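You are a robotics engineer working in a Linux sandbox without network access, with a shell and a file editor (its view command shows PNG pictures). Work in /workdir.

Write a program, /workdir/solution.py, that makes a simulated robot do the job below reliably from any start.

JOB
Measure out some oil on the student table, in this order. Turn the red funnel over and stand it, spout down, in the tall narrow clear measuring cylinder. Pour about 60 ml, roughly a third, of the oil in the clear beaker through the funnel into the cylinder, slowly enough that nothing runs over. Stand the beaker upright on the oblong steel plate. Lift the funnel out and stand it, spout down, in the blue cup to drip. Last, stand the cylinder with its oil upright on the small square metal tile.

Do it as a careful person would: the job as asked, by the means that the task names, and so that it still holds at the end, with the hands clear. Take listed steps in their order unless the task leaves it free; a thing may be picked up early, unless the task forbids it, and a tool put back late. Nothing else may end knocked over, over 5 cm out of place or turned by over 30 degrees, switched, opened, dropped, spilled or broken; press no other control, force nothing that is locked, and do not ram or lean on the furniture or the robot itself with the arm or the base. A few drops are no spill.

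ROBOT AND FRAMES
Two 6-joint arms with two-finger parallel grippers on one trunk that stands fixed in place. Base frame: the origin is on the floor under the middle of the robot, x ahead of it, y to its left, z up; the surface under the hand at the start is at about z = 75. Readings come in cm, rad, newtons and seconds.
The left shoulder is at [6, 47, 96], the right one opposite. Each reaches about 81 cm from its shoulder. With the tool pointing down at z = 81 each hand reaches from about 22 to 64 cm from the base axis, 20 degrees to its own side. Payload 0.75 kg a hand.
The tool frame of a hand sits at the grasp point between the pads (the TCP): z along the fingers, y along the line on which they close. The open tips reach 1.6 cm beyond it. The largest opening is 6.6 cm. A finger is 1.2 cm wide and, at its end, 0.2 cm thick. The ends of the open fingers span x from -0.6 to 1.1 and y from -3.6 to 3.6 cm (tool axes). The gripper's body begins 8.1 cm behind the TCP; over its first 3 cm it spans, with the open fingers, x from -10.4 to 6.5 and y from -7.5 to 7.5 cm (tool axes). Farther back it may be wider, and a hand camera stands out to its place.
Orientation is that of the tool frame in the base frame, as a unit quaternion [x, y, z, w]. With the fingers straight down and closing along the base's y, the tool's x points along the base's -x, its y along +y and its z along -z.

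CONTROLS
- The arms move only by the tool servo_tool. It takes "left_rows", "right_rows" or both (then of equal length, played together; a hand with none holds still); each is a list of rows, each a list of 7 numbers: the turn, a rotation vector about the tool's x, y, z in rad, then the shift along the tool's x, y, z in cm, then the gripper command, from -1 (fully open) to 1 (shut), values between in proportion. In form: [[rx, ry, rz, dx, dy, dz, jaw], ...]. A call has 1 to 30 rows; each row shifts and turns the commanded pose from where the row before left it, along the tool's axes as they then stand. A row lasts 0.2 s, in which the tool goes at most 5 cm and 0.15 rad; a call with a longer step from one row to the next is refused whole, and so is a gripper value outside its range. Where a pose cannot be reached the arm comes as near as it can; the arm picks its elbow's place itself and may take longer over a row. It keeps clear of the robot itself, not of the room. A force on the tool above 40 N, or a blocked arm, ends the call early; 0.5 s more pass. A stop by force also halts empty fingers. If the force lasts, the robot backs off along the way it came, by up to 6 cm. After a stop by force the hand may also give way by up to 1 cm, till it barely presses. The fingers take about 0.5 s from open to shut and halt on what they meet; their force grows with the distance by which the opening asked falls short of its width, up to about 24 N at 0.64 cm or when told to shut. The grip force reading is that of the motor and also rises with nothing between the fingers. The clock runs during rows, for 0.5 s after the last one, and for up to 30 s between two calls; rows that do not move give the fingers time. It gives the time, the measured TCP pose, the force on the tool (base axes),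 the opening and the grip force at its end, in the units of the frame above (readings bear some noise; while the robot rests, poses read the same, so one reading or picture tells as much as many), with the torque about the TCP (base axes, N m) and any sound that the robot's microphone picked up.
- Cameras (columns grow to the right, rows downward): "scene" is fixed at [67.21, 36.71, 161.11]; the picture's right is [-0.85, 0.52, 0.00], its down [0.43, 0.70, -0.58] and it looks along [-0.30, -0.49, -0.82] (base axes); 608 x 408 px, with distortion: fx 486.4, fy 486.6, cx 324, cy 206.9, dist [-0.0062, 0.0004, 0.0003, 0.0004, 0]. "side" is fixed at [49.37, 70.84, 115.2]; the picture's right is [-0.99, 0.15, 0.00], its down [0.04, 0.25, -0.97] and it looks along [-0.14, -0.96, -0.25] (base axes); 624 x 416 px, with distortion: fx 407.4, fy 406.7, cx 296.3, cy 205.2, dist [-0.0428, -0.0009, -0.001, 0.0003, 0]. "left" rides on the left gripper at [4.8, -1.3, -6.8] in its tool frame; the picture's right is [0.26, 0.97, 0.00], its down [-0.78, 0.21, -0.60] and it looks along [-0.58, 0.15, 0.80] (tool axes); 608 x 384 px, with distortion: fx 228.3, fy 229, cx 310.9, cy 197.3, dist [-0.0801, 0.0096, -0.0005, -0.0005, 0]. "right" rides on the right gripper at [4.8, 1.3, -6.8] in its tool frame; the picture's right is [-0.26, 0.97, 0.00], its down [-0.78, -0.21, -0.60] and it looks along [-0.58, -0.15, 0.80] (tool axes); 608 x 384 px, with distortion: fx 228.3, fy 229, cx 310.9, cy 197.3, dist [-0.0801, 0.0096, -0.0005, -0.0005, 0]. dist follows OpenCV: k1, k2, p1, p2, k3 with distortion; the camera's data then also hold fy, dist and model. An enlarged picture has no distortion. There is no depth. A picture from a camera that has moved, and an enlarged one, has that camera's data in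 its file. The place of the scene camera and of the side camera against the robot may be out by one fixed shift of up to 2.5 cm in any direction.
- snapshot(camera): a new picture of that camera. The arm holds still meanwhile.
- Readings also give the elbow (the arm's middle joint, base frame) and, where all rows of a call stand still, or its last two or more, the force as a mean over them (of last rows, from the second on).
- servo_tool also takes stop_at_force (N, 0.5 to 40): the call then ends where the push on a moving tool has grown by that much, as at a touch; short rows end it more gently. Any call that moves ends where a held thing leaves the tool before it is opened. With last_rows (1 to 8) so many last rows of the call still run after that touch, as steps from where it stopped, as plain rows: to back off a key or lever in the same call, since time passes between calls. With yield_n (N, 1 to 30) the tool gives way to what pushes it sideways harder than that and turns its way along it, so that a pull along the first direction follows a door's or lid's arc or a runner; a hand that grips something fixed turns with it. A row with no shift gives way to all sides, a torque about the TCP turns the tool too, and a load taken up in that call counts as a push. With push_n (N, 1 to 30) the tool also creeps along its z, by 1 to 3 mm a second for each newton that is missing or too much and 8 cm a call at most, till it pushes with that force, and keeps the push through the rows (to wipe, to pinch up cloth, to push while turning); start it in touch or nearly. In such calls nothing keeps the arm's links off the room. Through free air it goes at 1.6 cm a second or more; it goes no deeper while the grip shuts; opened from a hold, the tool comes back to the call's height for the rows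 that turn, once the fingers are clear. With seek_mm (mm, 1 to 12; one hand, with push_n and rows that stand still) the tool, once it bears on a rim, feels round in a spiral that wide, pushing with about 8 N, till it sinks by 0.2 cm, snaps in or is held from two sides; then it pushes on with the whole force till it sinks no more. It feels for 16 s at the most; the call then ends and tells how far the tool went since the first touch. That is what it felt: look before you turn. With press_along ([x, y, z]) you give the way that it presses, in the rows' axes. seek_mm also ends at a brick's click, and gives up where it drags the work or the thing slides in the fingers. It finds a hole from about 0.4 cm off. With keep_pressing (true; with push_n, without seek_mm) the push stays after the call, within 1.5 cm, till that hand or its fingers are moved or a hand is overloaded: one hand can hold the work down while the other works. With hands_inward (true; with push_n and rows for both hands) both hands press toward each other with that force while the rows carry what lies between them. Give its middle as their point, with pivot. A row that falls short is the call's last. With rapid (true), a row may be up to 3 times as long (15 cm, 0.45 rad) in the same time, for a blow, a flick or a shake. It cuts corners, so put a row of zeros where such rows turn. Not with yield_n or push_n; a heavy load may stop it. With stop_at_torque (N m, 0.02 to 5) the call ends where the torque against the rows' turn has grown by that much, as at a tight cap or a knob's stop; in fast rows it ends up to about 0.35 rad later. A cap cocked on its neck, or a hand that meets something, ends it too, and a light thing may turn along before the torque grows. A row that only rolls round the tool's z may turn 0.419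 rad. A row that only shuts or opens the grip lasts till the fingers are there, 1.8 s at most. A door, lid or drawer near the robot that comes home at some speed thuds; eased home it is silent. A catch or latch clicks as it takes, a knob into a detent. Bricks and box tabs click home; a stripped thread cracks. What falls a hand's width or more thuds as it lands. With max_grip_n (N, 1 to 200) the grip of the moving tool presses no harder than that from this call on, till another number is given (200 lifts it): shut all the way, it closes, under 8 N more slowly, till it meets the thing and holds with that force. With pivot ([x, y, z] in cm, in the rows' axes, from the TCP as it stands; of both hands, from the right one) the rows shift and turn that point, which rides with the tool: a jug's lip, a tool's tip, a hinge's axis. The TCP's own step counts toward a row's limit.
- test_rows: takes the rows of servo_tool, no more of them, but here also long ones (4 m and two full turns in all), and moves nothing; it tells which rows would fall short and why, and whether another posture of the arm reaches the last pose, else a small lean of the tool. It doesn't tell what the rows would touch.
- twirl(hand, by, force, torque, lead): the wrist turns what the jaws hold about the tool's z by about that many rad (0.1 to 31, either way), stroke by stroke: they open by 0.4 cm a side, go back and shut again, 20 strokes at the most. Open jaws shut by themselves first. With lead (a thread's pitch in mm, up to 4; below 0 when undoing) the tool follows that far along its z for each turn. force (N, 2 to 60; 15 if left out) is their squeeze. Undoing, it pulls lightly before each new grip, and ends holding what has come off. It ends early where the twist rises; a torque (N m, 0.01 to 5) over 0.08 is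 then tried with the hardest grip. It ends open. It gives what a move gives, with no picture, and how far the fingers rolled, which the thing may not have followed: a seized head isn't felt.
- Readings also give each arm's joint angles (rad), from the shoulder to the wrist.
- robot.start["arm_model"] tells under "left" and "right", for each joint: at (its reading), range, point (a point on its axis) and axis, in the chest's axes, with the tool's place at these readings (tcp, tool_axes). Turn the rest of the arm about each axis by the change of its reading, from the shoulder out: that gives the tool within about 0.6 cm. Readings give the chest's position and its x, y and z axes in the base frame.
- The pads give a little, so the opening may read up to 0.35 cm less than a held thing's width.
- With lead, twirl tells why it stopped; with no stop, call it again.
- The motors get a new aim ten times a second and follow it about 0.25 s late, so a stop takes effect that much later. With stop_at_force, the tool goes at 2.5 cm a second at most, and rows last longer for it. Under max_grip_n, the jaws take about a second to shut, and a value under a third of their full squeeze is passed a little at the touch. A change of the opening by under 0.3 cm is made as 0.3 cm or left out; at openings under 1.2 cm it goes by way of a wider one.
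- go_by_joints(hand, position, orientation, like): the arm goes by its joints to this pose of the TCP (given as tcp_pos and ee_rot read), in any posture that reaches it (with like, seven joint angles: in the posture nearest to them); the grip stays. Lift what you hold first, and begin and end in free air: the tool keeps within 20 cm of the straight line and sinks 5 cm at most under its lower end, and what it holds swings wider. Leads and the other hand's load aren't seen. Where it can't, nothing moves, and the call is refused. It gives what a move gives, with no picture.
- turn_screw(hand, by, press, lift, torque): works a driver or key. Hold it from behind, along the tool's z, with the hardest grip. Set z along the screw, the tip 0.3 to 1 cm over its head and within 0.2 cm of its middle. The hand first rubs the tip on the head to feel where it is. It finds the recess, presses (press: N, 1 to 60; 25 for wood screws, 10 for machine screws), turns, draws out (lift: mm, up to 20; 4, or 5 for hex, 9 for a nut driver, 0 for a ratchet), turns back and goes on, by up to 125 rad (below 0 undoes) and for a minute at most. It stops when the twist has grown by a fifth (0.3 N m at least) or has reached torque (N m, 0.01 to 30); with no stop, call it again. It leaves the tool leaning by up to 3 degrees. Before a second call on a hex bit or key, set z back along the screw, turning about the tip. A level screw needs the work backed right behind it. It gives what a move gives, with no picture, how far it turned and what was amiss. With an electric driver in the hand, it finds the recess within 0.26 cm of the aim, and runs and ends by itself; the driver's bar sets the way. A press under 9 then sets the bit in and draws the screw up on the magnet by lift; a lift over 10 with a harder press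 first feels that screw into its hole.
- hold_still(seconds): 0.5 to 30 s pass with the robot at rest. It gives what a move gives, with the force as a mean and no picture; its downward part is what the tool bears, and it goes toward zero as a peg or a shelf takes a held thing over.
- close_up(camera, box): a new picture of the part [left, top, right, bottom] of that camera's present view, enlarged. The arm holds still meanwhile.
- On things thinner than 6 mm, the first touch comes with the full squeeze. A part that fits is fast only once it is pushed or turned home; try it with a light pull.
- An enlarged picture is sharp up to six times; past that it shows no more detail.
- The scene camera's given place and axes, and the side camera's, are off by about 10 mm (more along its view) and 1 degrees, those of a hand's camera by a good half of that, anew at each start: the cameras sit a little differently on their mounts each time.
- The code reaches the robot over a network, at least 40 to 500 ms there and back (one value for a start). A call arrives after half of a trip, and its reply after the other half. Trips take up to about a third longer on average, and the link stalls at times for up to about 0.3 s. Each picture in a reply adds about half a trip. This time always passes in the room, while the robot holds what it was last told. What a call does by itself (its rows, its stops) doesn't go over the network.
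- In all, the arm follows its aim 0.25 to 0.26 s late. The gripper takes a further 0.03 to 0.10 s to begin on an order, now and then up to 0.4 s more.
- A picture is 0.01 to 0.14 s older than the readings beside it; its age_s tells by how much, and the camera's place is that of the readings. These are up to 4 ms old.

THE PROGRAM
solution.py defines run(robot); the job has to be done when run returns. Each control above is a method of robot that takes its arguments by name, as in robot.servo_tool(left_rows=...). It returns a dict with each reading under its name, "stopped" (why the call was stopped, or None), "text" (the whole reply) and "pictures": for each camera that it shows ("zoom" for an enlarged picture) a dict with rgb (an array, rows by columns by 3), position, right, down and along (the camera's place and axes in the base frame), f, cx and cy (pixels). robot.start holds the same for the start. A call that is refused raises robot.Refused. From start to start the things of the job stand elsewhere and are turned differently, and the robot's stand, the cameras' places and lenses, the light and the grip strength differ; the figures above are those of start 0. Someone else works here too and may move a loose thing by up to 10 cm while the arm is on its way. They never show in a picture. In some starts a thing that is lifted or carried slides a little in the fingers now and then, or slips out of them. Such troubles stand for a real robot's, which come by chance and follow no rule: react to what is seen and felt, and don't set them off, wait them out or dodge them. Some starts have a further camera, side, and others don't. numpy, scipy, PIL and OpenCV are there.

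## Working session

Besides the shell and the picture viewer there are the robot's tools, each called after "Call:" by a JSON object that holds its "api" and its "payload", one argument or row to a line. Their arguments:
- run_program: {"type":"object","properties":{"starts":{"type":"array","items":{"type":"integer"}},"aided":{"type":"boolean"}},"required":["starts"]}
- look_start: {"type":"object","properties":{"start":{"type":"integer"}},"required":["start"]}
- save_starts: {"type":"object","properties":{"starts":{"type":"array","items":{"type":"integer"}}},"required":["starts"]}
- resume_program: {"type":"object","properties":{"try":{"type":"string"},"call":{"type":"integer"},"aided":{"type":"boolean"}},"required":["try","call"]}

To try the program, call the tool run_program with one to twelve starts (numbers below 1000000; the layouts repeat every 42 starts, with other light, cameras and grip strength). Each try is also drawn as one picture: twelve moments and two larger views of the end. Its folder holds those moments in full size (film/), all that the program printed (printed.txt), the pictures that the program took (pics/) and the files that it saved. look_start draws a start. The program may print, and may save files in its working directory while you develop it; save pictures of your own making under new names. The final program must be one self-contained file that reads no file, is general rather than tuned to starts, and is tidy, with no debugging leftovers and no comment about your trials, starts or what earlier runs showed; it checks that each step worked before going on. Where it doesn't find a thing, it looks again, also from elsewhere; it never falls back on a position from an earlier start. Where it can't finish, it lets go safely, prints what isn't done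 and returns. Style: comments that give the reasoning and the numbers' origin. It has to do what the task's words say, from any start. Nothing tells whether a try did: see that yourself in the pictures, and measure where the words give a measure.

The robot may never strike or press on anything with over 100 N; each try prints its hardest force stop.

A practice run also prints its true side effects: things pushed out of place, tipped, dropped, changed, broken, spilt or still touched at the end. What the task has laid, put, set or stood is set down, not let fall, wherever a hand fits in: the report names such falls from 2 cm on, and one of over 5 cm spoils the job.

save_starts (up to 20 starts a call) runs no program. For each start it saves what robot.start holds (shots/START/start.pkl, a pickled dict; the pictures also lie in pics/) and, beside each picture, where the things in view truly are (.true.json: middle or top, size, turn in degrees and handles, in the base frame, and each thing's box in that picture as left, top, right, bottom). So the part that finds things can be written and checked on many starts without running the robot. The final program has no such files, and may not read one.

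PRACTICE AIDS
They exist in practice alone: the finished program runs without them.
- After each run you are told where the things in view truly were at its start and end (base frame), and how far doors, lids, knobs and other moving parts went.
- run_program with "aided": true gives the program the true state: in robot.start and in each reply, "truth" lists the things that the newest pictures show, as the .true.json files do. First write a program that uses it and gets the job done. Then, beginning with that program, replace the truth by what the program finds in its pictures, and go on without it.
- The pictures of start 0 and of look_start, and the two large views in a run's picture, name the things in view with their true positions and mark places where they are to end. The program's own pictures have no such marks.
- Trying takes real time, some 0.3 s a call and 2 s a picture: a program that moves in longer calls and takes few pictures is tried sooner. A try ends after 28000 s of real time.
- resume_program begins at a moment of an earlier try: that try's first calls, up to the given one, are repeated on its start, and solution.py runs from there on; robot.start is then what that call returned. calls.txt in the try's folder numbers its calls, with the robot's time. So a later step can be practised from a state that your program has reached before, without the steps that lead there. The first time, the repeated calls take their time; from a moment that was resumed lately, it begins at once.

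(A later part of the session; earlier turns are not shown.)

View /workdir/dev/s2.png

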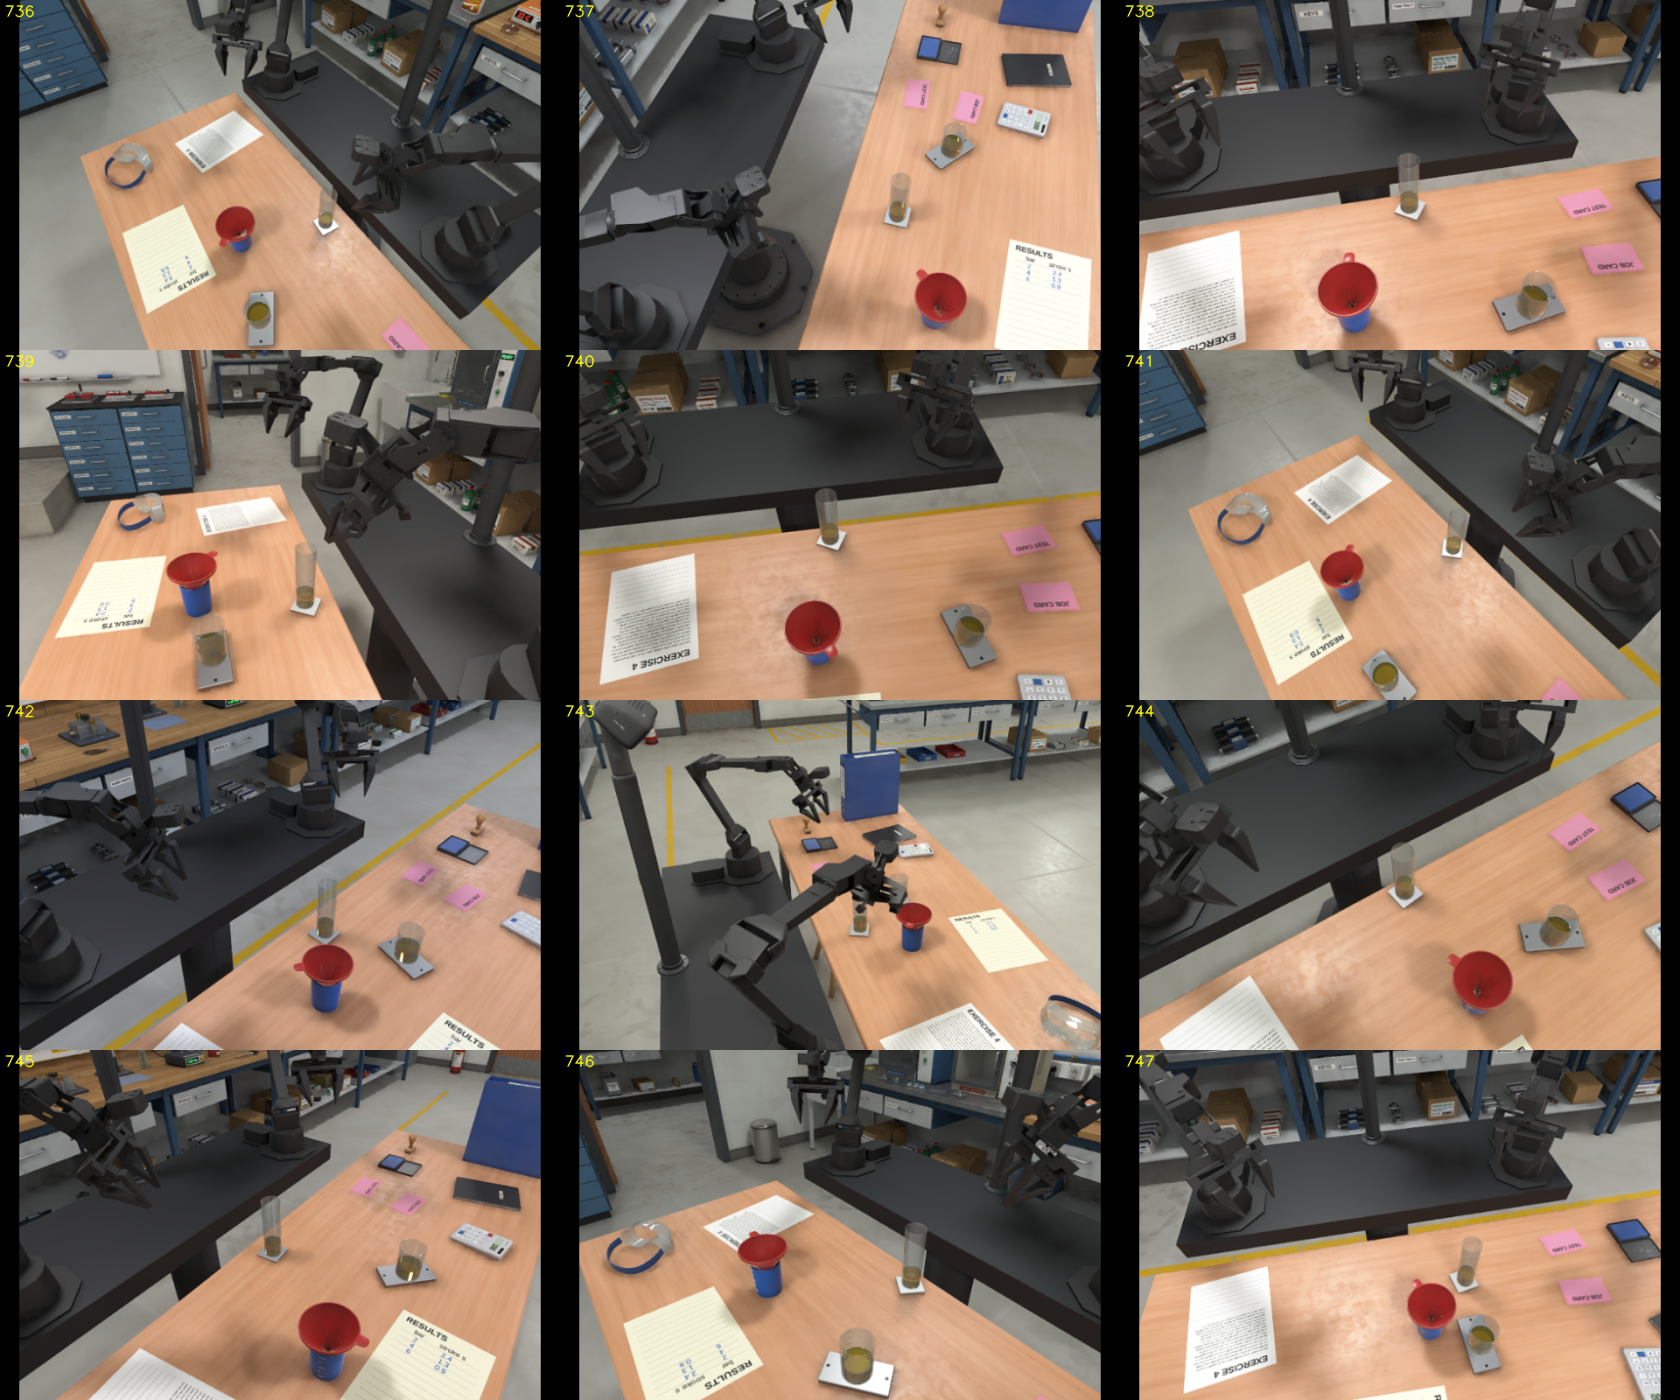

